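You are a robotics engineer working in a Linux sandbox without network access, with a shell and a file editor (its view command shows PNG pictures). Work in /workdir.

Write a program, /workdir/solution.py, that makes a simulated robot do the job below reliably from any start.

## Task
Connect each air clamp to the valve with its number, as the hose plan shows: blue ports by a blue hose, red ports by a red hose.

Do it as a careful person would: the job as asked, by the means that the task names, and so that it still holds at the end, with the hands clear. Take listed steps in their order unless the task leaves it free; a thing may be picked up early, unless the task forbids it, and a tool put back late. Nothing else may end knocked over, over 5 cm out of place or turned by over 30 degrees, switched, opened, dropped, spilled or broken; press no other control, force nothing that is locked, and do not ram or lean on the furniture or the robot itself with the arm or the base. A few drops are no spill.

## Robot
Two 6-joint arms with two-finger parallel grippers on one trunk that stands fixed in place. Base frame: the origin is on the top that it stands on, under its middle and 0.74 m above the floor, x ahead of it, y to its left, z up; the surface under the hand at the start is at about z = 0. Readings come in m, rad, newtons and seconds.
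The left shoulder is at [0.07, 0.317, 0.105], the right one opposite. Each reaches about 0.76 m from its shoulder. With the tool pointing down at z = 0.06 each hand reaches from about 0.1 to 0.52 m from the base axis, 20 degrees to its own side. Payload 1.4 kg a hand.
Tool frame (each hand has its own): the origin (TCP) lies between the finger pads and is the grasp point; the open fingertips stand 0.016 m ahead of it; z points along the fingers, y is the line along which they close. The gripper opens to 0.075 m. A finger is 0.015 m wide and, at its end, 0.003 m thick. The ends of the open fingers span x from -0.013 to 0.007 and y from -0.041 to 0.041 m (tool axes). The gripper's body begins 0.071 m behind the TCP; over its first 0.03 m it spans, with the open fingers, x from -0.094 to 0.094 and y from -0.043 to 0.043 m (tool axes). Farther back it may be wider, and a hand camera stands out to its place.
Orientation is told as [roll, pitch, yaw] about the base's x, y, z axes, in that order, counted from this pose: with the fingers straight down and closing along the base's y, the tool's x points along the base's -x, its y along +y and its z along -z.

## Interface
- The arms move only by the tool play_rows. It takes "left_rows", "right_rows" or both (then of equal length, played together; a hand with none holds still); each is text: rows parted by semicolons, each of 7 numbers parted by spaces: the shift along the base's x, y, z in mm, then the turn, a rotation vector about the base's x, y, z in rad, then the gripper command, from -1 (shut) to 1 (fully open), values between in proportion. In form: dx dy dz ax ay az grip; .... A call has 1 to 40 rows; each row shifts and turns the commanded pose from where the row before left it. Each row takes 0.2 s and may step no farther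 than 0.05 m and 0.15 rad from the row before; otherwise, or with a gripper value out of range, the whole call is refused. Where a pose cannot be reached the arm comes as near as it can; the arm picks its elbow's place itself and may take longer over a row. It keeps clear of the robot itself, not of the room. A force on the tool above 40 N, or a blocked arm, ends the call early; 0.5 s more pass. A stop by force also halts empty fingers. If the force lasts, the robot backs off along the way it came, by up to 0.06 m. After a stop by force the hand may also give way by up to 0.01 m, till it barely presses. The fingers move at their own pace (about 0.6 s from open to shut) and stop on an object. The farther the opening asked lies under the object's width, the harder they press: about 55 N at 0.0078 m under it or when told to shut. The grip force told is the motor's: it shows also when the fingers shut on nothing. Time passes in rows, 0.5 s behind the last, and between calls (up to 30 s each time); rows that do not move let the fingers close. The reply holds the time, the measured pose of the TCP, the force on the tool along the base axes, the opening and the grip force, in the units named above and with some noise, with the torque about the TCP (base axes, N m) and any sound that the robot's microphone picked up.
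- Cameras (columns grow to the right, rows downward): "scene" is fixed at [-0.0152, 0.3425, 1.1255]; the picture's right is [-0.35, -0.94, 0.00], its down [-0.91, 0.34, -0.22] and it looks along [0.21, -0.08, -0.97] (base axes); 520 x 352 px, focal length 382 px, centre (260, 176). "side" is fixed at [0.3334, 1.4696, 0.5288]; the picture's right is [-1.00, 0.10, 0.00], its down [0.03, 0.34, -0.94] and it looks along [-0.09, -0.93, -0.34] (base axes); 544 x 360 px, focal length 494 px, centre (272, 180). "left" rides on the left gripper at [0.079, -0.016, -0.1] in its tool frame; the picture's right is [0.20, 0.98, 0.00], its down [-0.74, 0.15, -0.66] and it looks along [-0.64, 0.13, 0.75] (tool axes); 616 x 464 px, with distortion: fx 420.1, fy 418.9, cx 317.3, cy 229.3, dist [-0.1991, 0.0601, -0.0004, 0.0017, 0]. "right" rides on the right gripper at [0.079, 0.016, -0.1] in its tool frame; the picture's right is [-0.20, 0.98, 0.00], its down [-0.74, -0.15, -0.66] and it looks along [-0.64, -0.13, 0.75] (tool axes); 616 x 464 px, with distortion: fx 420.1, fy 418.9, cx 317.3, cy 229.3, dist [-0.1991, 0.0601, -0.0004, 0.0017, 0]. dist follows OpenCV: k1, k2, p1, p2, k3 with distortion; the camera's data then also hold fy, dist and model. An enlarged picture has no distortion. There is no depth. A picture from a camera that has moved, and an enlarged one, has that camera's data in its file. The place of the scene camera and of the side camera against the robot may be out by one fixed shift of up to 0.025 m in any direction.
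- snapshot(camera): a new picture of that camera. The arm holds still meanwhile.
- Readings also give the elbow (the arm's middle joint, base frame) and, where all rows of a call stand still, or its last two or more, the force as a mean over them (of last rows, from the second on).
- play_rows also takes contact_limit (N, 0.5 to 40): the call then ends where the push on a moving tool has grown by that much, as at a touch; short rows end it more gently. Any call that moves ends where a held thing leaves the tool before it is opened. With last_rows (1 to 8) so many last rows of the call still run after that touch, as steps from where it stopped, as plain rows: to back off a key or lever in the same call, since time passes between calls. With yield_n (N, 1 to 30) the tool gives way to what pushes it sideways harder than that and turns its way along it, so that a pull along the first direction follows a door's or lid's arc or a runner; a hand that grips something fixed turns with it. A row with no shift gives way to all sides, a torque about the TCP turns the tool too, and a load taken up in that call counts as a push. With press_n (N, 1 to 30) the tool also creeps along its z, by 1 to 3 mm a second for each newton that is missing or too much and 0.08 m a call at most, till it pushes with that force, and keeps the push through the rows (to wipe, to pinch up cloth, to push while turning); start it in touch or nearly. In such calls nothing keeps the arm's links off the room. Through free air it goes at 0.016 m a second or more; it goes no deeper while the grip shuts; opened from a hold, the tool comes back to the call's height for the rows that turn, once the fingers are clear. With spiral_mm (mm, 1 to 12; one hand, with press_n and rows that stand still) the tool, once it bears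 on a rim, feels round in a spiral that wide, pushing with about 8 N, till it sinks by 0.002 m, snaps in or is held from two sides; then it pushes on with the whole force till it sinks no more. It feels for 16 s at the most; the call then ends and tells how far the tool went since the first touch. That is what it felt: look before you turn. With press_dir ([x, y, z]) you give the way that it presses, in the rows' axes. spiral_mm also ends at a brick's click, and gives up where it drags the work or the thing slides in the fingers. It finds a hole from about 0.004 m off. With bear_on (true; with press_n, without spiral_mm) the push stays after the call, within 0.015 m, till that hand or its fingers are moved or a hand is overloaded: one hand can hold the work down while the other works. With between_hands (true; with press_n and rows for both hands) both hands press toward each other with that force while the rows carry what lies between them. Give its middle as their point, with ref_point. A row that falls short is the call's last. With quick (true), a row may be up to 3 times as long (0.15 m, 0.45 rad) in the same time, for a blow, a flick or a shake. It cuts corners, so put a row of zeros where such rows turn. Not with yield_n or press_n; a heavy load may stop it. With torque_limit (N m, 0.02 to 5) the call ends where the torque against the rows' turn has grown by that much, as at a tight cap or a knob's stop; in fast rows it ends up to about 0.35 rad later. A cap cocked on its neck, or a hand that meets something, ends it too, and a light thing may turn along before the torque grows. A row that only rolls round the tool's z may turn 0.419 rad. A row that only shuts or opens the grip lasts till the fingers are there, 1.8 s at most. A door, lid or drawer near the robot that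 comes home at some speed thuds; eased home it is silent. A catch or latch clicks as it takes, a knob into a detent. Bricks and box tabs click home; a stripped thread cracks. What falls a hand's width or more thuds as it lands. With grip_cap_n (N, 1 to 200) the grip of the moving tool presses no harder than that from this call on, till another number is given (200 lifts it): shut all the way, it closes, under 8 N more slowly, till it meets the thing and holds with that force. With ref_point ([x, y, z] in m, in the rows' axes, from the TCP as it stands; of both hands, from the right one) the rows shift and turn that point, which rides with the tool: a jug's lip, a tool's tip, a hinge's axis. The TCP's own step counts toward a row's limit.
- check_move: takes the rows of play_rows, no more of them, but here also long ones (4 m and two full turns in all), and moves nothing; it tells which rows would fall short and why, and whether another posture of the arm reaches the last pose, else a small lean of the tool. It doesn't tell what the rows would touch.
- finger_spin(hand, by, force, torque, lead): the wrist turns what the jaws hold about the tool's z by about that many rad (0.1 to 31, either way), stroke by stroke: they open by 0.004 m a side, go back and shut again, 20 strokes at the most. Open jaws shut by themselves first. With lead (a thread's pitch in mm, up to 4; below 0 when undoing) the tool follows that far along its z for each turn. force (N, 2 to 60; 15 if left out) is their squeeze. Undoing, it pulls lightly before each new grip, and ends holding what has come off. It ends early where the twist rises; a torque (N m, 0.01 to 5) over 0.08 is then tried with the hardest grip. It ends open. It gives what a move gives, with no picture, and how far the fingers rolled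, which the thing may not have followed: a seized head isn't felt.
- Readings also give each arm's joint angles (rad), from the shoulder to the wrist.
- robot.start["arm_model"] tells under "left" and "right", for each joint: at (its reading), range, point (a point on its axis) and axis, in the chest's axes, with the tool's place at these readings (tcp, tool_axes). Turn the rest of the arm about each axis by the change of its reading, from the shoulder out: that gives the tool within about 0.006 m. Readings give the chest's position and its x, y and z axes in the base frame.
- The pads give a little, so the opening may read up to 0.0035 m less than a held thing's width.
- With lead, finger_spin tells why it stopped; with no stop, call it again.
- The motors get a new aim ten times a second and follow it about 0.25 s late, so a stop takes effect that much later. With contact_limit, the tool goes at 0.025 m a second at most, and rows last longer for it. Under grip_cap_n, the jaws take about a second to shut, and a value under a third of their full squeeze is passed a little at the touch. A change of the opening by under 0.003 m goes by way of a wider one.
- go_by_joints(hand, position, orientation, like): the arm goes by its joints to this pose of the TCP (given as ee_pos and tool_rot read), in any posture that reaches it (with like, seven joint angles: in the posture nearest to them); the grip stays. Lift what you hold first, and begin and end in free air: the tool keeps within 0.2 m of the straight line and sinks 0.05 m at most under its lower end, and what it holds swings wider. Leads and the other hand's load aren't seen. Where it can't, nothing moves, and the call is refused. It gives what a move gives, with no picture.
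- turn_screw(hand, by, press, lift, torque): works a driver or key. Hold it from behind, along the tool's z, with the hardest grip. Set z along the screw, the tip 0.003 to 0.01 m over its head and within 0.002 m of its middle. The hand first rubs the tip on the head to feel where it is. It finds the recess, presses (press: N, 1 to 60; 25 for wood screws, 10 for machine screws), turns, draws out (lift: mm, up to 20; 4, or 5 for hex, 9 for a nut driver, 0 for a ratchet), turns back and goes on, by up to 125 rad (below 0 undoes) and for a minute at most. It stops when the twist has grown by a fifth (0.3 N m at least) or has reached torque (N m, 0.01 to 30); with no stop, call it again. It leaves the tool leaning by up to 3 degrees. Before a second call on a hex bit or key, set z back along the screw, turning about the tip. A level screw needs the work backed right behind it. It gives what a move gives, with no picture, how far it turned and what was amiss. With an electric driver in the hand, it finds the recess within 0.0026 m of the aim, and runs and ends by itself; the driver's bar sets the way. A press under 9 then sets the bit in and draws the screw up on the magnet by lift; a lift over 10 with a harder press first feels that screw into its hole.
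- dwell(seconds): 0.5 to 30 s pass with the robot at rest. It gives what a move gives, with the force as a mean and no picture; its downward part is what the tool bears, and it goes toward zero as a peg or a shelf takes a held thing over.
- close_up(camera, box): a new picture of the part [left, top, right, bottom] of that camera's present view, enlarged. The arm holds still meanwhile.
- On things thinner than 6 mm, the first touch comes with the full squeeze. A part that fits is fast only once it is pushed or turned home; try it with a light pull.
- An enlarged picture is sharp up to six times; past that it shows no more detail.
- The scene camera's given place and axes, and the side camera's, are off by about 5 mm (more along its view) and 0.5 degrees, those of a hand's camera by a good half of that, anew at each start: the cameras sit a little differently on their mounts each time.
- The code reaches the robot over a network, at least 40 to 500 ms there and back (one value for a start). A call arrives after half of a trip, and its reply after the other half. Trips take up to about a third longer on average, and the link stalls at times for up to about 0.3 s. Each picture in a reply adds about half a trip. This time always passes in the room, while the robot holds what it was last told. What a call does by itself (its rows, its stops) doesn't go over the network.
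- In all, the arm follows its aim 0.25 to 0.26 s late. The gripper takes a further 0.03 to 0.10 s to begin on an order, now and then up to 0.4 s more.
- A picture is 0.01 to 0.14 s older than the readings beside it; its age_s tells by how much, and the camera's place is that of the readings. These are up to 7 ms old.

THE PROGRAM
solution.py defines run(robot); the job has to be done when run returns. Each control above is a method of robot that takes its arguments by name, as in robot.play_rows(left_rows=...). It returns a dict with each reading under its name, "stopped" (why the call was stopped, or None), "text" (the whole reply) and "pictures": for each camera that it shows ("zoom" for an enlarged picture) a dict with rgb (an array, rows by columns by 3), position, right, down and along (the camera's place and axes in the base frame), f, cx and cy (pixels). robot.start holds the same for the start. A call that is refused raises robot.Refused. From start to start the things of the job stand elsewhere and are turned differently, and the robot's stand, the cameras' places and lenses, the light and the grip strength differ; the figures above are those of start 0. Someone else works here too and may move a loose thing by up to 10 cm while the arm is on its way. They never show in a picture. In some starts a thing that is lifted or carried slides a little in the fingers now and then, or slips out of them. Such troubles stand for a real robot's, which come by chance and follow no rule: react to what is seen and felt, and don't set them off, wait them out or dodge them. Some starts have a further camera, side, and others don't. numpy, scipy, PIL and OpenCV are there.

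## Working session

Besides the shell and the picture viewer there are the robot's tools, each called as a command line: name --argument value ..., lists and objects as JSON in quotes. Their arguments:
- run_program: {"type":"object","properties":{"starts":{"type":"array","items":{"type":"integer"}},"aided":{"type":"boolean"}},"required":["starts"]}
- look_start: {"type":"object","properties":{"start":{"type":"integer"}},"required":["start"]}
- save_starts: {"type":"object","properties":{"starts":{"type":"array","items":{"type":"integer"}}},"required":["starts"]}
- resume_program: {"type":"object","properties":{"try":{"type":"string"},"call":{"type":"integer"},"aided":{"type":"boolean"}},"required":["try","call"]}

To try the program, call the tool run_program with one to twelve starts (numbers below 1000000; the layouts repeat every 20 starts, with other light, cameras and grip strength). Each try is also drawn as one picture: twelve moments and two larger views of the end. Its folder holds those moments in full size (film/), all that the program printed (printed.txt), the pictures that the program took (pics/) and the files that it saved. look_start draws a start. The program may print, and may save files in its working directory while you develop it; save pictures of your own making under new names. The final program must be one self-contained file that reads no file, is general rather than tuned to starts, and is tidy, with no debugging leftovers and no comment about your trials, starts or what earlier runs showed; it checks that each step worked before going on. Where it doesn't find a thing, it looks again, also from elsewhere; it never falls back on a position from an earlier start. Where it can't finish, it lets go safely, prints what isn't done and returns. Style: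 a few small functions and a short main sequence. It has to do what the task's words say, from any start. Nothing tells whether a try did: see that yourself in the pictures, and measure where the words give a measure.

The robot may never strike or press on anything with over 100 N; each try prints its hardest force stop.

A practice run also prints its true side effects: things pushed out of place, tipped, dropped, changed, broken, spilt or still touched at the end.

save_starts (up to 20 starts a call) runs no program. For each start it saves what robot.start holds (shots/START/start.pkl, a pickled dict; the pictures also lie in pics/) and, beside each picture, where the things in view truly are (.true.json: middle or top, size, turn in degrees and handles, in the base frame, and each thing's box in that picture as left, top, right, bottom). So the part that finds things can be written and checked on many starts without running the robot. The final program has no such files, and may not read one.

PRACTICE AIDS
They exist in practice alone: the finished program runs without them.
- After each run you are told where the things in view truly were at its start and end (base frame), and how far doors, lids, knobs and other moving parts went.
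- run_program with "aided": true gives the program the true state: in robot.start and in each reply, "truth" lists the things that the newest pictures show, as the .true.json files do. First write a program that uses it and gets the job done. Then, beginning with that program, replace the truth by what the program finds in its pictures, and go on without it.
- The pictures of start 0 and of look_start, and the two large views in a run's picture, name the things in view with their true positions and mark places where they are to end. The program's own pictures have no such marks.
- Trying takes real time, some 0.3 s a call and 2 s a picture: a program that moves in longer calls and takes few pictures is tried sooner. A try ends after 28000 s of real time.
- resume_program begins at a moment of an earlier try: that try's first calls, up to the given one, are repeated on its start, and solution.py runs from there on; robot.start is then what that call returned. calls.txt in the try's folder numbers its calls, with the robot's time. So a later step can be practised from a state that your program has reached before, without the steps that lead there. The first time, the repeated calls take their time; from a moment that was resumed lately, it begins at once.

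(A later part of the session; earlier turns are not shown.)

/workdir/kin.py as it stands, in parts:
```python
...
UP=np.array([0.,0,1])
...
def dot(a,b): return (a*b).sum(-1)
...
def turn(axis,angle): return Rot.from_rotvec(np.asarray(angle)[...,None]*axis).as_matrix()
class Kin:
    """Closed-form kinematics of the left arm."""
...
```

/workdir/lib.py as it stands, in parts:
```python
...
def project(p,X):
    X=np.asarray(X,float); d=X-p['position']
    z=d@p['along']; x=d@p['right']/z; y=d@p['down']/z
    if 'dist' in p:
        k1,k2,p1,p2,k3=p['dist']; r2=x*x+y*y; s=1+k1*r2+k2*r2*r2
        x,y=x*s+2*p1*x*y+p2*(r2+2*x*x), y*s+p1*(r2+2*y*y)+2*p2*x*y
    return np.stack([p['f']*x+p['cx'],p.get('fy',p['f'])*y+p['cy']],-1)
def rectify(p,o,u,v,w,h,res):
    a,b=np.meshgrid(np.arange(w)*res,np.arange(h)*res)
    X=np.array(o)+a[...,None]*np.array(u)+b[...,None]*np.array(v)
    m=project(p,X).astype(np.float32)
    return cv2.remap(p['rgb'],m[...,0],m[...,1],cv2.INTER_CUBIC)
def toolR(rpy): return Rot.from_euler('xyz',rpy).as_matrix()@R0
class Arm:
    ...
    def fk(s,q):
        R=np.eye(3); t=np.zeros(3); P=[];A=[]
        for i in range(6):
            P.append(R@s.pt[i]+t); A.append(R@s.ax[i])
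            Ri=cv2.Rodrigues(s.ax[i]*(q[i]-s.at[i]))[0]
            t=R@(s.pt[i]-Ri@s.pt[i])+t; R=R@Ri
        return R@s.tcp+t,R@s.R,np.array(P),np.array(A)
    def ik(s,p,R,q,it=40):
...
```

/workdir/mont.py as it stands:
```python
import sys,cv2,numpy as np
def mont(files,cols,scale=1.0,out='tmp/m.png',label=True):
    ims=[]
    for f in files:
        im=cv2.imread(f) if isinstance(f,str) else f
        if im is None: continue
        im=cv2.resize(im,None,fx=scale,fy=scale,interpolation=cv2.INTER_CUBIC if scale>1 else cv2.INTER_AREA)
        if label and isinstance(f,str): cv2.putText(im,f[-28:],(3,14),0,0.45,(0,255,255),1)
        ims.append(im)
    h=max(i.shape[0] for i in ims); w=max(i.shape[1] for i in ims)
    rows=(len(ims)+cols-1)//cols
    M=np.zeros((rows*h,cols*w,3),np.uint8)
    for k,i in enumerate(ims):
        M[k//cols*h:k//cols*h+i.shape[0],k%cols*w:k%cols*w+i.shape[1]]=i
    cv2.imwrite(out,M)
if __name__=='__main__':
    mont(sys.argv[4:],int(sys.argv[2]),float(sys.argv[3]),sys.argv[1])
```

run_program --starts '[0,3,6]'

```text
start 0: the program ran to its end; ended at 47 s after 37 calls; force stops 0; side effects: none; picture: runs/012_start0/film.png
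truly, at the start (base frame, m): blue clamp hose middle [0.164, 0.512, 0.003]; blue hose plug middle [0.128, 0.403, 0.007], turned 172.0 degrees; blue hose plug middle [0.168, 0.398, 0.007], turned 172.0 degrees; red clamp hose middle [0.336, 0.607, 0.003]; red hose plug middle [0.293, 0.501, 0.007], turned 165.0 degrees; red hose plug middle [0.333, 0.493, 0.007], turned 169.0 degrees; blue clamp hose middle [0.402, 0.596, 0.003]; blue hose plug middle [0.386, 0.484, 0.007], turned 178.0 degrees; blue hose plug middle [0.424, 0.482, 0.007], turned -177.0 degrees; red clamp hose middle [0.52, 0.646, 0.003]; red hose plug middle [0.472, 0.542, 0.007], turned 165.0 degrees; red hose plug middle [0.511, 0.532, 0.007], turned 165.0 degrees; blue clamp hose middle [0.209, -0.124, 0.003]; blue hose plug middle [0.162, -0.021, 0.007], turned 16.0 degrees; blue hose plug middle [0.2, -0.008, 0.007], turned 15.0 degrees; red clamp hose middle [0.294, -0.137, 0.003]
truly, at the end (base frame, m): blue clamp hose middle [0.164, 0.512, 0.003]; blue hose plug middle [0.128, 0.403, 0.007], turned 172.0 degrees; blue hose plug middle [0.168, 0.398, 0.007], turned 172.0 degrees; red clamp hose middle [0.336, 0.607, 0.003]; red hose plug middle [0.293, 0.501, 0.007], turned 165.0 degrees; red hose plug middle [0.333, 0.493, 0.007], turned 169.0 degrees; blue clamp hose middle [0.402, 0.596, 0.003]; blue hose plug middle [0.386, 0.484, 0.007], turned 178.0 degrees; blue hose plug middle [0.424, 0.482, 0.007], turned -177.0 degrees; red clamp hose middle [0.52, 0.646, 0.003]; red hose plug middle [0.472, 0.542, 0.007], turned 165.0 degrees; red hose plug middle [0.511, 0.532, 0.007], turned 165.0 degrees; blue clamp hose middle [0.209, -0.124, 0.003]; blue hose plug middle [0.162,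 -0.021, 0.007], turned 16.0 degrees; blue hose plug middle [0.2, -0.008, 0.007], turned 15.0 degrees; red clamp hose middle [0.294, -0.137, 0.003]
   1.0          p [159.2 539.2 180. ] F [-1.4, -1.0, -1.5] w 74.9 g 0  left hand out of reach, approached as far as the arm can: row 2 (row 2: joint 4 at its end (1 is at the shoulder); short by 0.015 m and 0.0 rad)
   2.3 grip     p [159.  539.2 180.1] F [-0.5, 0.2, 0.3] w 0.1 g 40  
   4.0 grip     p [159.5 539.  180.1] F [-0.9, 0.5, -0.3] w 74.8 g 0  
skip [0.37, 0.25, 0.045] 180 0 0 -0.476799526357776 0.2717894061475207
skip [0.37, 0.25, 0.045] 270 10 0 -0.589276002897668 0.2599648444559338
   6.9 travel   p [191.7 225.4 180.2] F [0.2, 0.3, -0.5] w 74.8 g 0  
   7.8          p [191.7 225.3 180.2] F [-0.4, -0.6, -0.2] w 74.8 g 0  
skip [0.37, 0.25, 0.045] 90 10 0 -0.4107138596658648 0.2599648444559338
skip [0.37, 0.25, 0.045] 130 20 20 -0.40964954088183636 0.22471996588674883
skip [0.37, 0.25, 0.045] 230 20 -20 -0.24853723346059886 0.2419672941610728
skip [0.33, 0.37, 0.045] 270 20 0 -0.022528994665189872 0.14940020200607804
  11.1 travel   p [343.6 274.9 121.9] F [-1.7, -0.7, -0.6] w 74.8 g 0  
  11.9          p [343.7 275.  121.9] F [-0.9, 0.3, -0.9] w 74.8 g 0  
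  14.3 travel   p [267.5 299.2 120.3] F [1.3, -0.3, 0.7] w 74.8 g 0  
  15.1          p [267.3 299.3 120.1] F [0.9, -0.8, 0.2] w 74.8 g 0  
  17.0 travel   p [353.7 256.3 120.2] F [-1.9, -0.4, -1.0] w 74.8 g 0  
  17.9          p [354.  256.6 119.9] F [-1.1, 0.5, -0.5] w 74.8 g 0  
  20.6 travel   p [431.4 176.4 123.3] F [-2.4, 2.1, -1.1] w 74.8 g 0  
  21.5          p [431.5 176.3 123.4] F [-1.9, 0.4, 0.1] w 74.8 g 0  
  26.0 travel   p [404.2 355.3 119.3] F [2.1, 1.2, 0.3] w 74.8 g 0  
  26.9          p [404.1 355.4 119.2] F [1.8, -0.2, 0.6] w 74.8 g 0  
  28.8 travel   p [316.6 223.1 121.5] F [1.6, 0.1, 0.2] w 74.8 g 0  
  29.7          p [316.3 223.2 121.3] F [1.5, 0.4, 1.3] w 74.8 g 0  
skip [0.33, 0.13, 0.045] 90 20 0 -0.15515553061534004 0.14940020200607804
  32.2 travel   p [240.3 165.9 121.3] F [1.2, -1.6, 0.9] w 74.8 g 0  
  33.1          p [240.2 165.8 121.2] F [1.1, 0.0, 0.3] w 74.8 g 0  
skip [0.37, 0.25, 0.045] 180 0 0 -0.476799526357776 0.2717894061475207
  37.0 travel   p [346.4 273.7 121.5] F [-0.8, -0.3, -0.7] w 74.8 g 0  
  37.9          p [346.5 273.7 121.5] F [-1.4, 0.1, -0.9] w 74.8 g 0  
  41.3 travel   p [352.6 258.4 121.3] F [0.3, 0.0, 0.5] w 74.8 g 0  
  42.2          p [352.9 258.4 121.5] F [1.7, -0.1, 1.0] w 74.8 g 0  
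  45.5 travel   p [317.4 225.7 121.1] F [1.7, -0.2, 0.4] w 74.8 g 0  
  46.4          p [317.3 225.8 121. ] F [1.2, 0.6, 1.0] w 74.8 g 0

start 3: the program ran to its end; ended at 49 s after 37 calls; force stops 0; side effects: none; picture: runs/012_start3/film.png
truly, at the start (base frame, m): blue clamp hose middle [0.116, 0.59, 0.003]; blue hose plug middle [0.161, 0.484, 0.007], turned -147.0 degrees; blue hose plug middle [0.195, 0.506, 0.007], turned -147.0 degrees; red clamp hose middle [0.298, 0.653, 0.003]; red hose plug middle [0.272, 0.541, 0.007], turned 177.0 degrees; red hose plug middle [0.312, 0.539, 0.007], turned 177.0 degrees; blue clamp hose middle [0.385, 0.615, 0.003]; blue hose plug middle [0.394, 0.5, 0.007], turned -165.0 degrees; blue hose plug middle [0.433, 0.511, 0.007], turned -165.0 degrees; red clamp hose middle [0.55, 0.615, 0.003]; red hose plug middle [0.531, 0.502, 0.007], turned -179.0 degrees; red hose plug middle [0.571, 0.502, 0.007], turned -179.0 degrees; blue clamp hose middle [0.199, -0.129, 0.003]; blue hose plug middle [0.165, -0.02, 0.007], turned 7.0 degrees; blue hose plug middle [0.205, -0.015, 0.007], turned 7.0 degrees; red clamp hose middle [0.307, -0.141, 0.003]
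truly, at the end (base frame, m): blue clamp hose middle [0.116, 0.59, 0.003]; blue hose plug middle [0.161, 0.484, 0.007], turned -147.0 degrees; blue hose plug middle [0.195, 0.506, 0.007], turned -147.0 degrees; red clamp hose middle [0.298, 0.653, 0.003]; red hose plug middle [0.272, 0.541, 0.007], turned 177.0 degrees; red hose plug middle [0.312, 0.539, 0.007], turned 177.0 degrees; blue clamp hose middle [0.385, 0.615, 0.003]; blue hose plug middle [0.394, 0.5, 0.007], turned -165.0 degrees; blue hose plug middle [0.433, 0.511, 0.007], turned -165.0 degrees; red clamp hose middle [0.55, 0.615, 0.003]; red hose plug middle [0.531, 0.502, 0.007], turned -179.0 degrees; red hose plug middle [0.571, 0.502, 0.007], turned -179.0 degrees; blue clamp hose middle [0.199, -0.129, 0.003]; blue hose plug middle [0.165, -0.02, 0.007], turned 7.0 degrees; blue hose plug middle [0.205, -0.015, 0.007], turned 7.0 degrees; red clamp hose middle [0.307, -0.141, 0.003]
   1.1          p [186.4 624.1 162.4] F [0.0, -1.2, -0.9] w 74.8 g 0  left hand out of reach, approached as far as the arm can: row 2 (row 2: joint 4 at its end (1 is at the shoulder); short by 0.039 m and 0.0 rad)
   2.5 grip     p [186.4 624.4 162.6] F [-0.6, -1.0, 0.2] w 0.0 g 46  
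   4.2 grip     p [186.3 624.4 162.6] F [0.2, 0.1, -0.5] w 75.2 g 0  
skip [0.37, 0.25, 0.045] 180 0 0 -0.4788522637644237 0.2721037970854703
skip [0.37, 0.25, 0.045] 270 10 0 -0.5836029127015758 0.260063003420551
   7.9 travel   p [193.9 224.4 177.7] F [1.9, -0.6, 1.2] w 75.2 g 0  
   8.8          p [193.9 224.3 177.6] F [0.2, -0.6, 0.9] w 75.2 g 0  
skip [0.37, 0.25, 0.045] 90 10 0 -0.41288699600813406 0.260063003420551
skip [0.37, 0.25, 0.045] 130 20 20 -0.41089658951607144 0.22474908684740225
skip [0.37, 0.25, 0.045] 230 20 -20 -0.2502685128877473 0.2417282645236579
skip [0.33, 0.37, 0.045] 270 20 0 -0.023720375089699486 0.14927945183697994
  12.2 travel   p [342.7 274.5 121.3] F [-2.2, 1.0, -0.7] w 75.2 g 0  
  13.1          p [342.8 274.3 121.3] F [-0.5, 0.8, -0.8] w 75.2 g 0  
  15.5 travel   p [266.5 302.  121.9] F [1.4, -0.5, 0.9] w 75.2 g 0  
  16.4          p [266.4 302.  121.9] F [0.8, -0.3, 0.6] w 75.2 g 0  
  18.4 travel   p [355.7 256.7 122.3] F [-1.7, 0.3, -1.4] w 75.2 g 0  
  19.3          p [355.8 256.7 122.3] F [-1.3, 0.0, -1.1] w 75.2 g 0  
  22.0 travel   p [430.7 175.7 121.7] F [-2.3, 2.3, -1.0] w 75.2 g 0  
  22.9          p [430.9 175.6 121.8] F [-1.9, 1.4, 0.0] w 75.2 g 0  
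  27.5 travel   p [405.3 355.3 121.5] F [0.2, -0.2, 0.3] w 75.2 g 0  
  28.4          p [405.3 355.5 121.6] F [-0.3, 0.3, 0.1] w 75.2 g 0  
  30.6 travel   p [317.8 222.6 120.7] F [-1.2, 1.2, -0.8] w 75.2 g 0  
  31.5          p [318.1 222.5 120.7] F [-0.3, 0.6, -0.4] w 75.2 g 0  
skip [0.33, 0.13, 0.045] 90 20 0 -0.15695294376450009 0.14927945183697994
  34.3 travel   p [239.9 166.4 123.1] F [1.3, 0.0, 0.0] w 75.2 g 0  
  35.2          p [240.  166.7 122.8] F [1.6, 0.5, 0.7] w 75.2 g 0  
skip [0.37, 0.25, 0.045] 180 0 0 -0.4788522637644237 0.2721037970854703
  39.3 travel   p [343.4 274.8 121.5] F [1.4, 0.5, 0.9] w 75.2 g 0  
  40.2          p [342.9 275.4 121.2] F [1.0, 0.0, -0.3] w 75.2 g 0  
  43.6 travel   p [355.9 258.2 121.9] F [0.8, 0.3, -0.4] w 75.2 g 0  
  44.5          p [355.9 258.3 121.9] F [0.8, 0.7, -0.2] w 75.2 g 0  
  47.9 travel   p [319.3 223.7 122.2] F [1.8, -0.1, 0.9] w 75.2 g 0  
  48.8          p [319.1 223.9 122.2] F [1.2, 0.0, -0.4] w 75.2 g 0

start 6: the program ran to its end; ended at 47 s after 37 calls; force stops 0; side effects: none; picture: runs/012_start6/film.png
truly, at the start (base frame, m): blue clamp hose middle [0.288, 0.632, 0.005]; blue hose plug middle [0.214, 0.543, 0.007], turned 152.0 degrees; blue hose plug middle [0.248, 0.526, 0.007], turned 150.0 degrees; red clamp hose middle [0.316, 0.621, 0.005]; red hose plug middle [0.313, 0.509, 0.007], turned -175.0 degrees; red hose plug middle [0.336, 0.508, 0.007], turned -176.0 degrees; blue clamp hose middle [0.389, 0.624, 0.003]; blue hose plug middle [0.377, 0.51, 0.007], turned -176.0 degrees; blue hose plug middle [0.417, 0.513, 0.007], turned -176.0 degrees; red clamp hose middle [0.577, 0.616, 0.003]; red hose plug middle [0.523, 0.516, 0.007], turned 162.0 degrees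; red hose plug middle [0.561, 0.503, 0.007], turned 162.0 degrees; blue clamp hose middle [0.194, -0.108, 0.003]; blue hose plug middle [0.211, 0.005, 0.007], turned -19.0 degrees; blue hose plug middle [0.249, -0.007, 0.007], turned -19.0 degrees; red clamp hose middle [0.36, -0.131, 0.004]
truly, at the end (base frame, m): blue clamp hose middle [0.288, 0.632, 0.005]; blue hose plug middle [0.214, 0.543, 0.007], turned 152.0 degrees; blue hose plug middle [0.248, 0.526, 0.007], turned 150.0 degrees; red clamp hose middle [0.316, 0.621, 0.005]; red hose plug middle [0.313, 0.509, 0.007], turned -175.0 degrees; red hose plug middle [0.336, 0.508, 0.007], turned -176.0 degrees; blue clamp hose middle [0.389, 0.624, 0.003]; blue hose plug middle [0.377, 0.51, 0.007], turned -176.0 degrees; blue hose plug middle [0.417, 0.513, 0.007], turned -176.0 degrees; red clamp hose middle [0.577, 0.616, 0.003]; red hose plug middle [0.523, 0.516, 0.007], turned 162.0 degrees; red hose plug middle [0.561, 0.503, 0.007], turned 162.0 degrees; blue clamp hose middle [0.194, -0.108, 0.003]; blue hose plug middle [0.211, 0.005, 0.007], turned -19.0 degrees; blue hose plug middle [0.249, -0.007, 0.007], turned -19.0 degrees; red clamp hose middle [0.36, -0.131, 0.004]
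   1.0          p [158.8 538.9 180.1] F [-2.6, -1.4, -1.5] w 74.9 g 0  left hand out of reach, approached as far as the arm can: row 2 (row 2: joint 4 at its end (1 is at the shoulder); short by 0.011 m and 0.0 rad)
   2.3 grip     p [159.1 538.7 179.9] F [0.6, -0.2, -0.4] w 0.0 g 44  
   4.0 grip     p [159.1 538.7 179.9] F [0.6, 0.4, 0.5] w 74.7 g 0  
skip [0.37, 0.25, 0.045] 180 0 0 -0.4798212947833298 0.2722571409124566
skip [0.37, 0.25, 0.045] 270 10 0 -0.5783669234997719 0.26014235226079235
   6.9 travel   p [194.5 225.6 180.6] F [0.1, -0.1, 1.3] w 74.7 g 0  
   7.8          p [194.5 225.6 180.6] F [0.6, -0.4, 0.1] w 74.7 g 0  
skip [0.37, 0.25, 0.045] 90 10 0 -0.4144163503558842 0.26014235226079235
skip [0.37, 0.25, 0.045] 130 20 20 -0.4117576292800533 0.22492194424820663
skip [0.37, 0.25, 0.045] 230 20 -20 -0.251145825830994 0.24157391109770468
skip [0.33, 0.37, 0.045] 270 20 0 -0.02434993375052308 0.14928434891662917
  11.1 travel   p [341.4 276.6 122. ] F [-2.7, 0.2, -1.1] w 74.7 g 0  
  11.9          p [341.4 276.6 122. ] F [-1.7, 0.0, -1.2] w 74.7 g 0  
  14.2 travel   p [266.6 299.7 121.6] F [0.9, -1.2, 0.4] w 74.7 g 0  
  15.1          p [266.5 299.7 121.6] F [0.5, -0.6, 0.8] w 74.7 g 0  
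  17.0 travel   p [355.3 259.4 121.7] F [-2.4, 0.2, -0.8] w 74.7 g 0  
  17.9          p [355.7 259.3 121.5] F [-0.9, 1.2, -0.2] w 74.7 g 0  
  20.7 travel   p [431.2 176.3 122.1] F [-1.7, 0.9, -1.1] w 74.7 g 0  
  21.6          p [431.4 176.6 122. ] F [-0.7, 1.7, -0.4] w 74.7 g 0  
  26.1 travel   p [405.4 353.4 121.9] F [1.6, 0.6, 1.8] w 74.7 g 0  
  26.9          p [405.3 353.4 121.9] F [1.8, -0.3, 1.8] w 74.7 g 0  
  28.9 travel   p [316.8 224.  123.3] F [1.3, 0.1, 1.9] w 74.7 g 0  
  29.7          p [316.6 224.1 123.1] F [0.5, 0.2, -0.2] w 74.7 g 0  
skip [0.33, 0.13, 0.045] 90 20 0 -0.15812989761380214 0.14928434891662917
  32.4 travel   p [243.3 167.  122. ] F [0.7, 0.3, 1.7] w 74.7 g 0  
  33.3          p [243.4 167.2 121.9] F [0.0, 0.3, 1.5] w 74.7 g 0  
skip [0.37, 0.25, 0.045] 180 0 0 -0.4798212947833298 0.2722571409124566
  37.2 travel   p [342.7 275.5 121.8] F [-1.3, 1.0, -1.0] w 74.7 g 0  
  38.1          p [343.1 275.9 121.3] F [-0.8, 0.7, -0.2] w 74.7 g 0  
  41.4 travel   p [356.3 257.4 122.2] F [1.9, -0.6, 0.3] w 74.7 g 0  
  42.2          p [356.2 257.5 122.1] F [1.2, -0.6, 0.5] w 74.7 g 0  
  45.6 travel   p [318.3 223.9 121.9] F [-0.5, 0.1, -0.6] w 74.7 g 0  
  46.4          p [318.3 223.9 121.9] F [-0.7, 0.8, -0.8] w 74.7 g 0
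```

View /workdir/tmp/a.png

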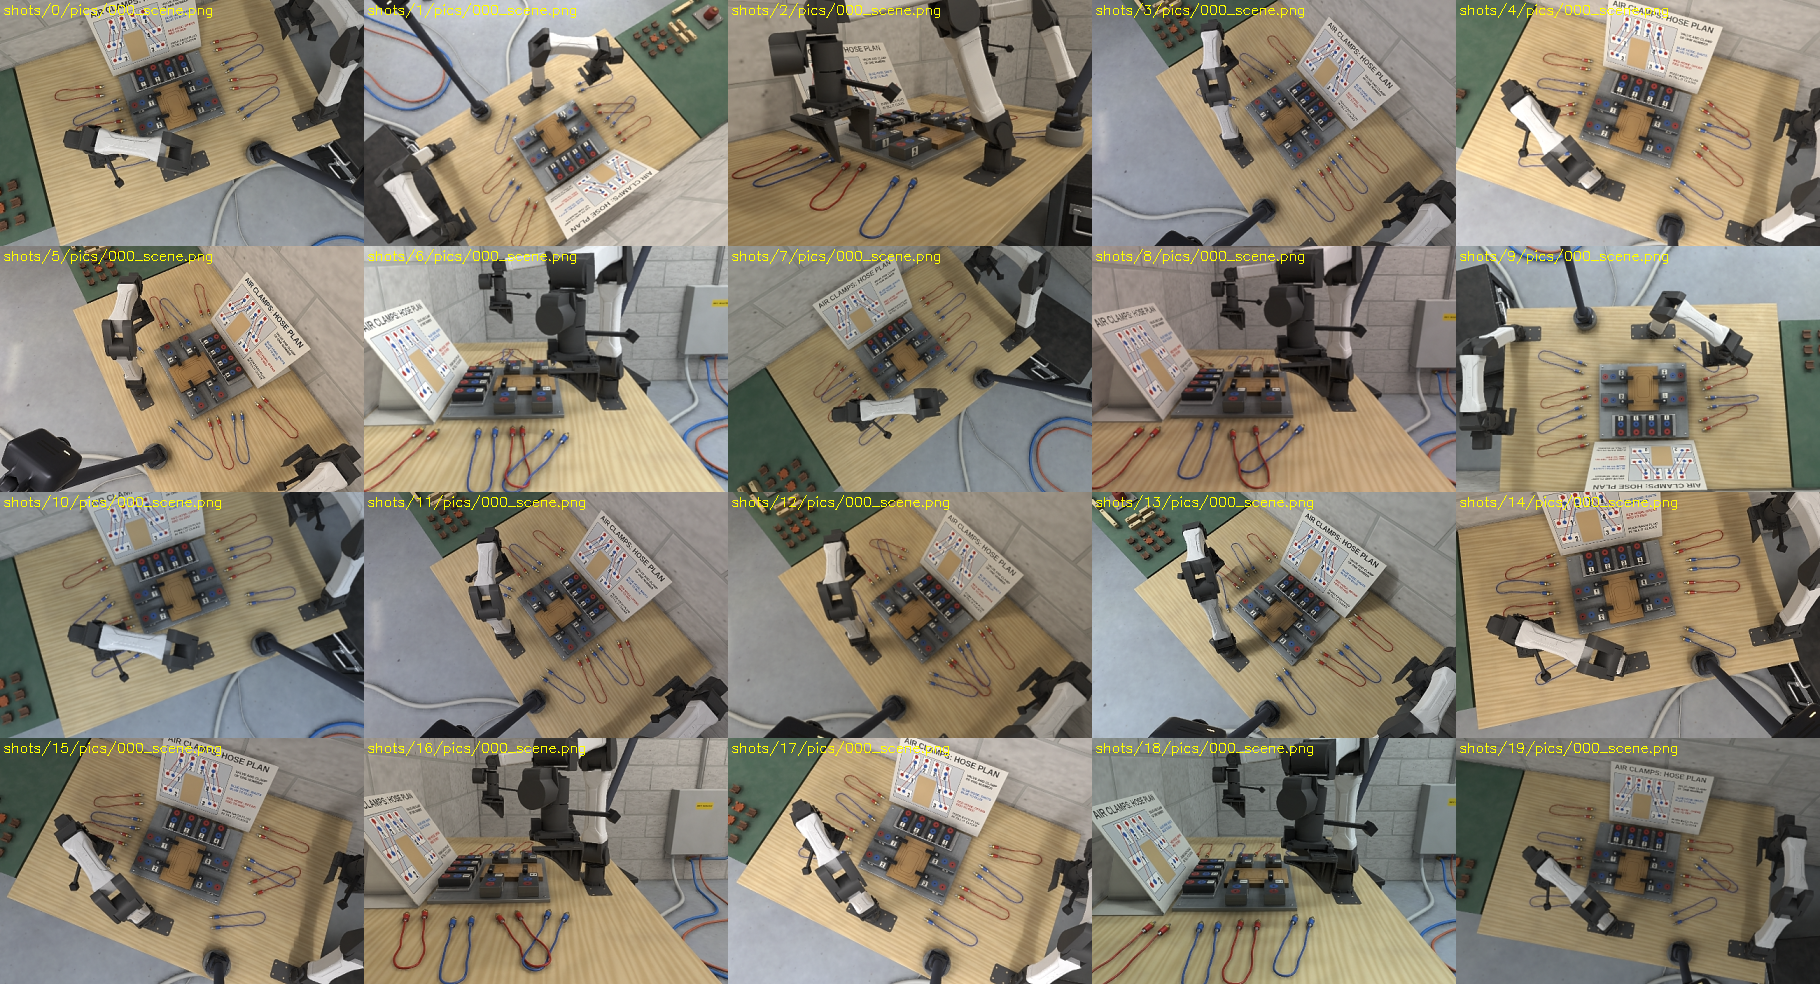

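```bash
cd /workdir; python3 mont.py tmp/a.png 4 0.75 $(ls runs/012_start3/pics/*left.png | grep -v /000_ | head -12); ls runs/012_start3
```

```text
calls.txt
film
film.png
log.pkl
pics
printed.txt
solution.py
```

View /workdir/tmp/a.png

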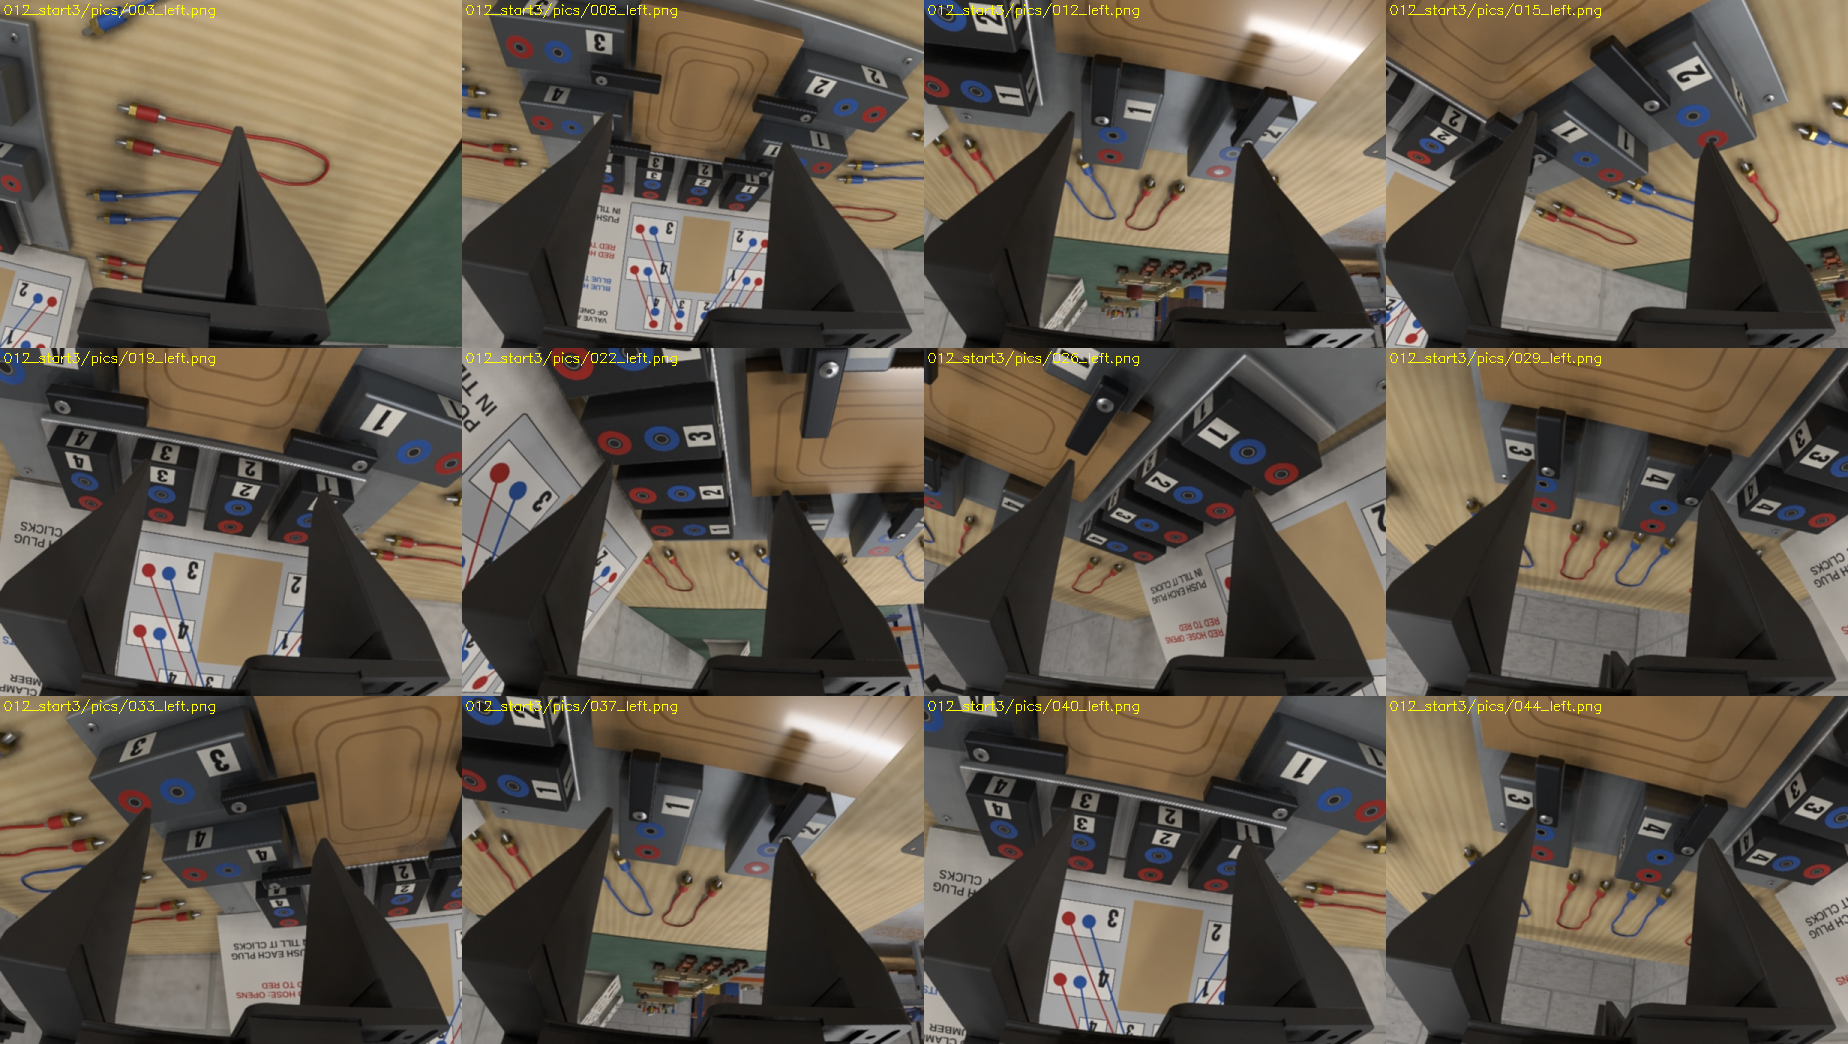

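```bash
cd /workdir; ls runs/010_start0/pics/*.png runs/008_start0/pics/*.png runs/011_start0/pics/*.png; python3 mont.py tmp/a.png 3 1 runs/008_start0/pics/06[0-9]_zoom.png runs/010_start0/pics/07*_zoom.png runs/011_start0/pics/*zoom.png
```

```text
runs/008_start0/pics/041_zoom.png
runs/008_start0/pics/043_zoom.png
runs/008_start0/pics/045_zoom.png
runs/008_start0/pics/048_zoom.png
runs/008_start0/pics/050_zoom.png
runs/008_start0/pics/052_zoom.png
runs/008_start0/pics/054_zoom.png
runs/008_start0/pics/057_zoom.png
runs/008_start0/pics/059_zoom.png
runs/008_start0/pics/061_zoom.png
runs/008_start0/pics/062_zoom.png
runs/010_start0/pics/064_zoom.png
runs/010_start0/pics/069_left.png
runs/010_start0/pics/071_zoom.png
runs/010_start0/pics/072_zoom.png
runs/010_start0/pics/075_zoom.png
runs/010_start0/pics/077_zoom.png
runs/010_start0/pics/078_zoom.png
runs/010_start0/pics/081_zoom.png
runs/010_start0/pics/082_zoom.png
runs/010_start0/pics/083_side.png
runs/011_start0/pics/085_side.png
runs/011_start0/pics/094_zoom.png
runs/011_start0/pics/100_zoom.png
runs/011_start0/pics/103_zoom.png
runs/011_start0/pics/106_zoom.png
runs/011_start0/pics/108_left.png
runs/011_start0/pics/109_zoom.png
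```

View /workdir/tmp/a.png

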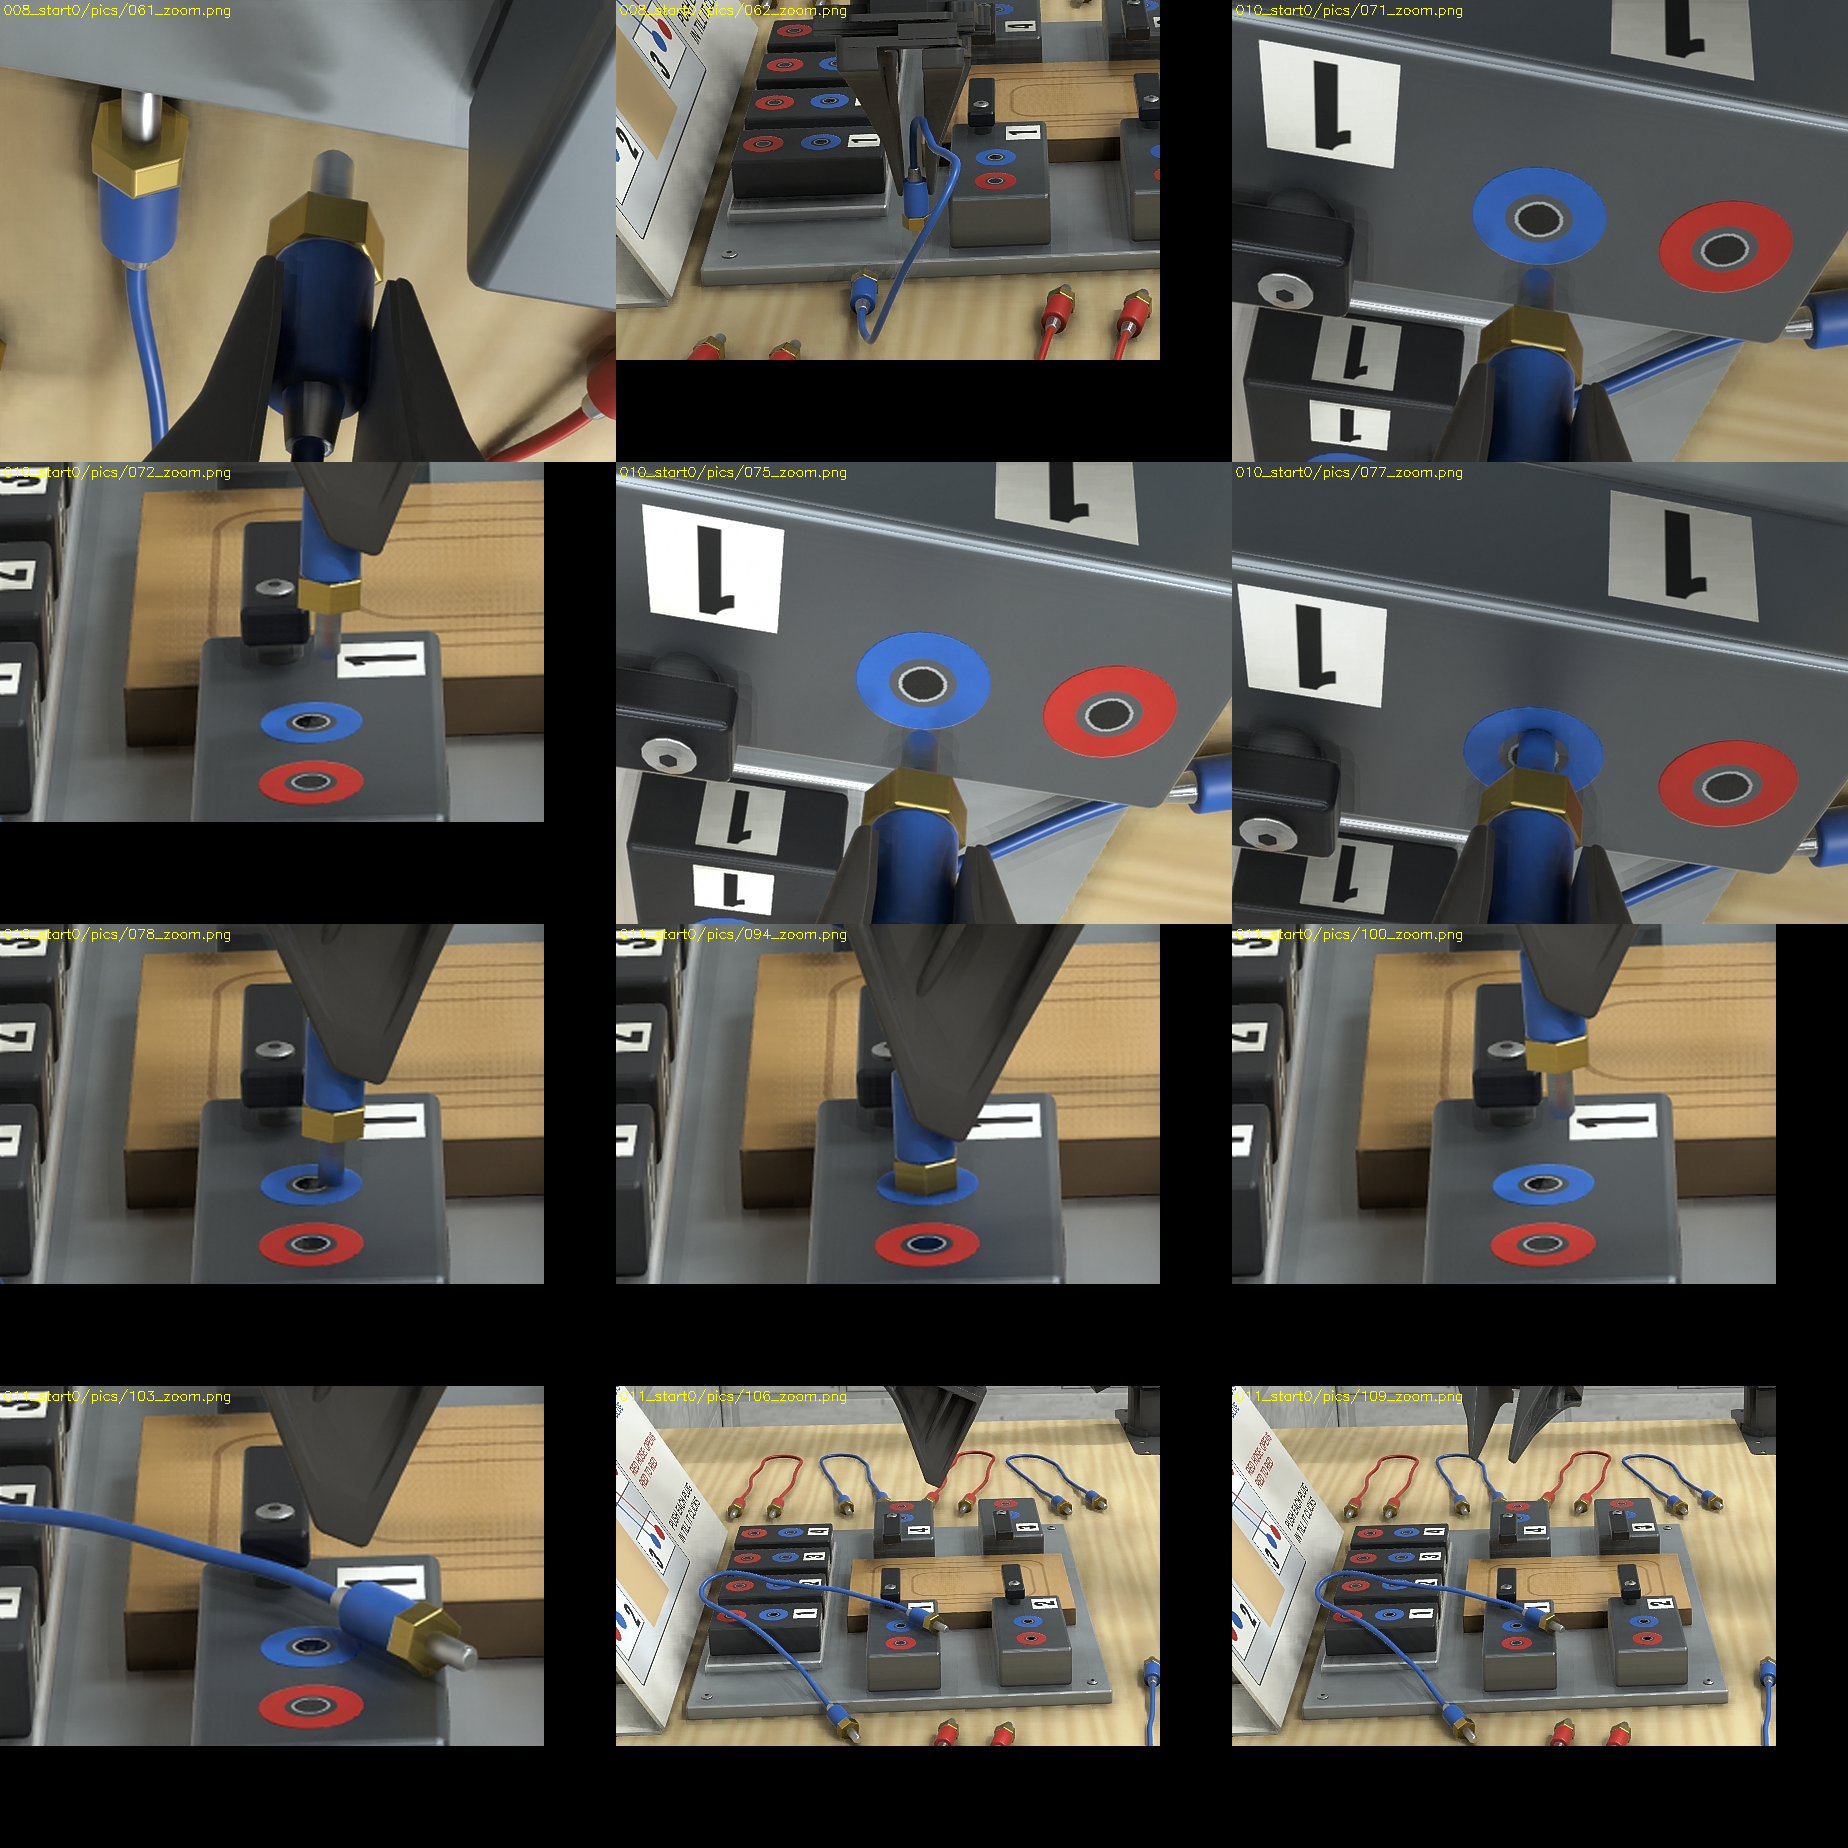

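```bash
cd /workdir; cat > cal.py <<'EOF'
from lib import *
from scipy.optimize import least_squares
from scipy import ndimage as ndi
import sys,itertools
TOP=0.045
def layout(a=(0.064,0.111,0.144,0.01,-0.09,0.127,0.160,0.045,0.045)):
    pitch,xb,xr,cx1,cx2,yb,yr,zv,zc=a
    P=[];C=[]
    for i in range(4):
        for x,c in((xb,'b'),(xr,'r')): P.append([x,(1.5-i)*pitch,zv]);C.append(c)
    for x,s in((cx1,1),(cx2,1),(cx2,-1),(cx1,-1)):
        for y,c in((yb,'b'),(yr,'r')): P.append([x,s*y,zc]);C.append(c)
    return np.array(P),np.array(C)
P0,C0=layout()
def tint(rgb,c):
    r,g,b=np.moveaxis(rgb.astype(np.float32),-1,0)
    return (r-g)/(r+12) if c=='r' else (b-r)/(b+12)
def ringscore(im,c,res,soft,radii=(0.0115,0.0057)):
    T=cv2.GaussianBlur(tint(im,c),(0,0),0.0005/res)
    gy,gx=np.gradient(T); m=np.hypot(gx,gy)/res/1000; n=m/(m**2+0.04**2)/res/1000
    y,x=np.mgrid[-0.016:0.016+res/2:res,-0.016:0.016+res/2:res]; r=np.hypot(x,y)+1e-9
    k=np.exp(-((r-radii[0])/soft)**2)-np.exp(-((r-radii[1])/soft)**2); k/=np.abs(k).sum()
    return -cv2.filter2D(gx*n,-1,k*x/r)-cv2.filter2D(gy*n,-1,k*y/r)
def rings(p,o,size,res=0.0005):
    n=int(size/res); im=rectify(p,o,[1,0,0],[0,1,0],n,n,res); out=[]
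    for c in 'rb':
        S=ringscore(im,c,res,0.0008)
        for j,i in zip(*np.nonzero((S==ndi.maximum_filter(S,21))&(S>0.5))):
            if 0<i<n-1 and 0<j<n-1:
                di=0.5*(S[j,i-1]-S[j,i+1])/(S[j,i-1]-2*S[j,i]+S[j,i+1]); dj=0.5*(S[j-1,i]-S[j+1,i])/(S[j-1,i]-2*S[j,i]+S[j+1,i])
                X=o+np.array([i+di,j+dj,0])*res; out.append((c,X,project(p,X),S[j,i]))
    return out
class Cal:
    def __init__(s,st):
        s.K=Kin(st); c=st['pictures']['left']; R=toolR(st['left_tool_rot'])
        s.camp=R.T@(c['position']-st['left_ee_pos']); s.camR=R.T@np.stack([c['right'],c['down'],c['along']],1)
    def lever(s,q):
        K=s.K; R=np.eye(3); t=np.zeros(3); P=[];A=[]
        for i in range(6):
            P.append(R@K.point[i]+t); A.append(R@K.axis[i])
            Ri=turn(K.axis[i],q[i]-K.at[i]); t=R@(K.point[i]-Ri@K.point[i])+t; R=R@Ri
        c=R@(K.tcp-0.1*K.R[:,2])+t
        P,A=np.array(P),np.array(A)
        return dot(A,np.cross(c-P,-UP))
    def cam(s,p,q,d,mount):
        t,R=s.K.fk(q+d); A=R@Rot.from_rotvec(mount[:3]).as_matrix()@s.camR
        return dict(p,position=t+R@(s.camp+mount[3:]),right=A[:,0],down=A[:,1],along=A[:,2])
def moved(p,x):
    q=dict(p); R=Rot.from_rotvec(x[:3]).as_matrix()
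    for k in('right','down','along'): q[k]=R@p[k]
    q['position']=p['position']+x[3:]; return q
if __name__=='__main__':
  data=[]
  for start in (0,3,6):
    st,log=pickle.load(open(f'runs/012_start{start}/log.pkl','rb')); C=Cal(st); log=log[1:]
    Q=[C.K.ik(np.array(r['left_ee_pos']),toolR(r['left_tool_rot']))[0] for p,r in log]; L=[C.lever(q) for q in Q]
    x=np.zeros(15); x[12:14]=0.36,0.25; obs={}
    def world(x): return P0@turn(UP,x[14]).T+[x[12],x[13],0]
    for k in list(range(len(log)))*2:
        p=C.cam(log[k][0],Q[k],x[:6],x[6:12]); r=rings(p,np.array([0.15,0.03,TOP]),0.44); W=world(x); best=(1e9,[])
        for c,X,u,_ in r:
            for j in np.nonzero((C0==c)&(np.linalg.norm(W-X,axis=1)<(0.06 if not obs else 0.025)))[0]:
                m=[(min((np.linalg.norm(W[i]+X-W[j]-X2),i) for i in range(16) if C0[i]==c2),u2) for c2,X2,u2,_ in r]
                sc=sum(min(e[0],0.015) for e,_ in m)
                if sc<best[0]: best=sc,[(i,u) for (e,i),u in m if e<0.015]
        obs[k]=best[1]
        def res(x):
            W=world(x); out=[x[:6]/0.03,x[6:9]/0.006,x[9:12]/0.003]
            for k,m in obs.items():
                if m: out.append((project(C.cam(log[k][0],Q[k],x[:6],x[6:12]),W[[i for i,u in m]])-[u for i,u in m]).ravel())
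            return np.concatenate(out)
        s=least_squares(res,x,loss='soft_l1',x_scale=0.01); x=s.x
    print(start,[len(m) for m in obs.values()],'rms px %.2f'%np.sqrt(np.mean(s.fun[12:]**2)),np.degrees(x[:9]).round(2),(x[9:]*1000).round(1))
    data.append((C,log,Q,L,obs,x))
  pickle.dump([([dict(p,rgb=None) for p,r in log],Q,L,obs,x) for C,log,Q,L,obs,x in data],open('tmp/cal.pkl','wb'))
EOF
time python3 cal.py
```

```text
0 [16, 6, 6, 10, 9, 9, 7, 7, 6, 10, 7] rms px 0.88 [ 0.   -0.49  0.52 -1.39  1.06 -0.93  0.02 -0.15  0.02] [ 2.900e+00  2.000e-01 -2.300e+00  3.590e+02  2.531e+02  4.300e+00]
3 [14, 7, 6, 10, 9, 9, 6, 9, 7, 10, 7] rms px 0.97 [-0.   -0.7   0.64  1.99  0.5   1.09 -0.03 -0.   -0.07] [1.000e-01 1.000e+00 1.400e+00 3.445e+02 2.490e+02 3.000e+00]
6 [16, 7, 6, 10, 9, 9, 7, 8, 6, 10, 6] rms px 0.90 [ 0.   -0.66  0.95  0.04  0.89 -1.19  0.03 -0.34  0.02] [ 6.500e+00  2.000e-01 -4.600e+00  3.516e+02  2.524e+02  3.000e-01]/workdir/lib.py:19: RuntimeWarning: overflow encountered in cast
  m=project(p,X).astype(np.float32)

real	0m45.331s
user	0m42.560s
sys	0m3.386s
```

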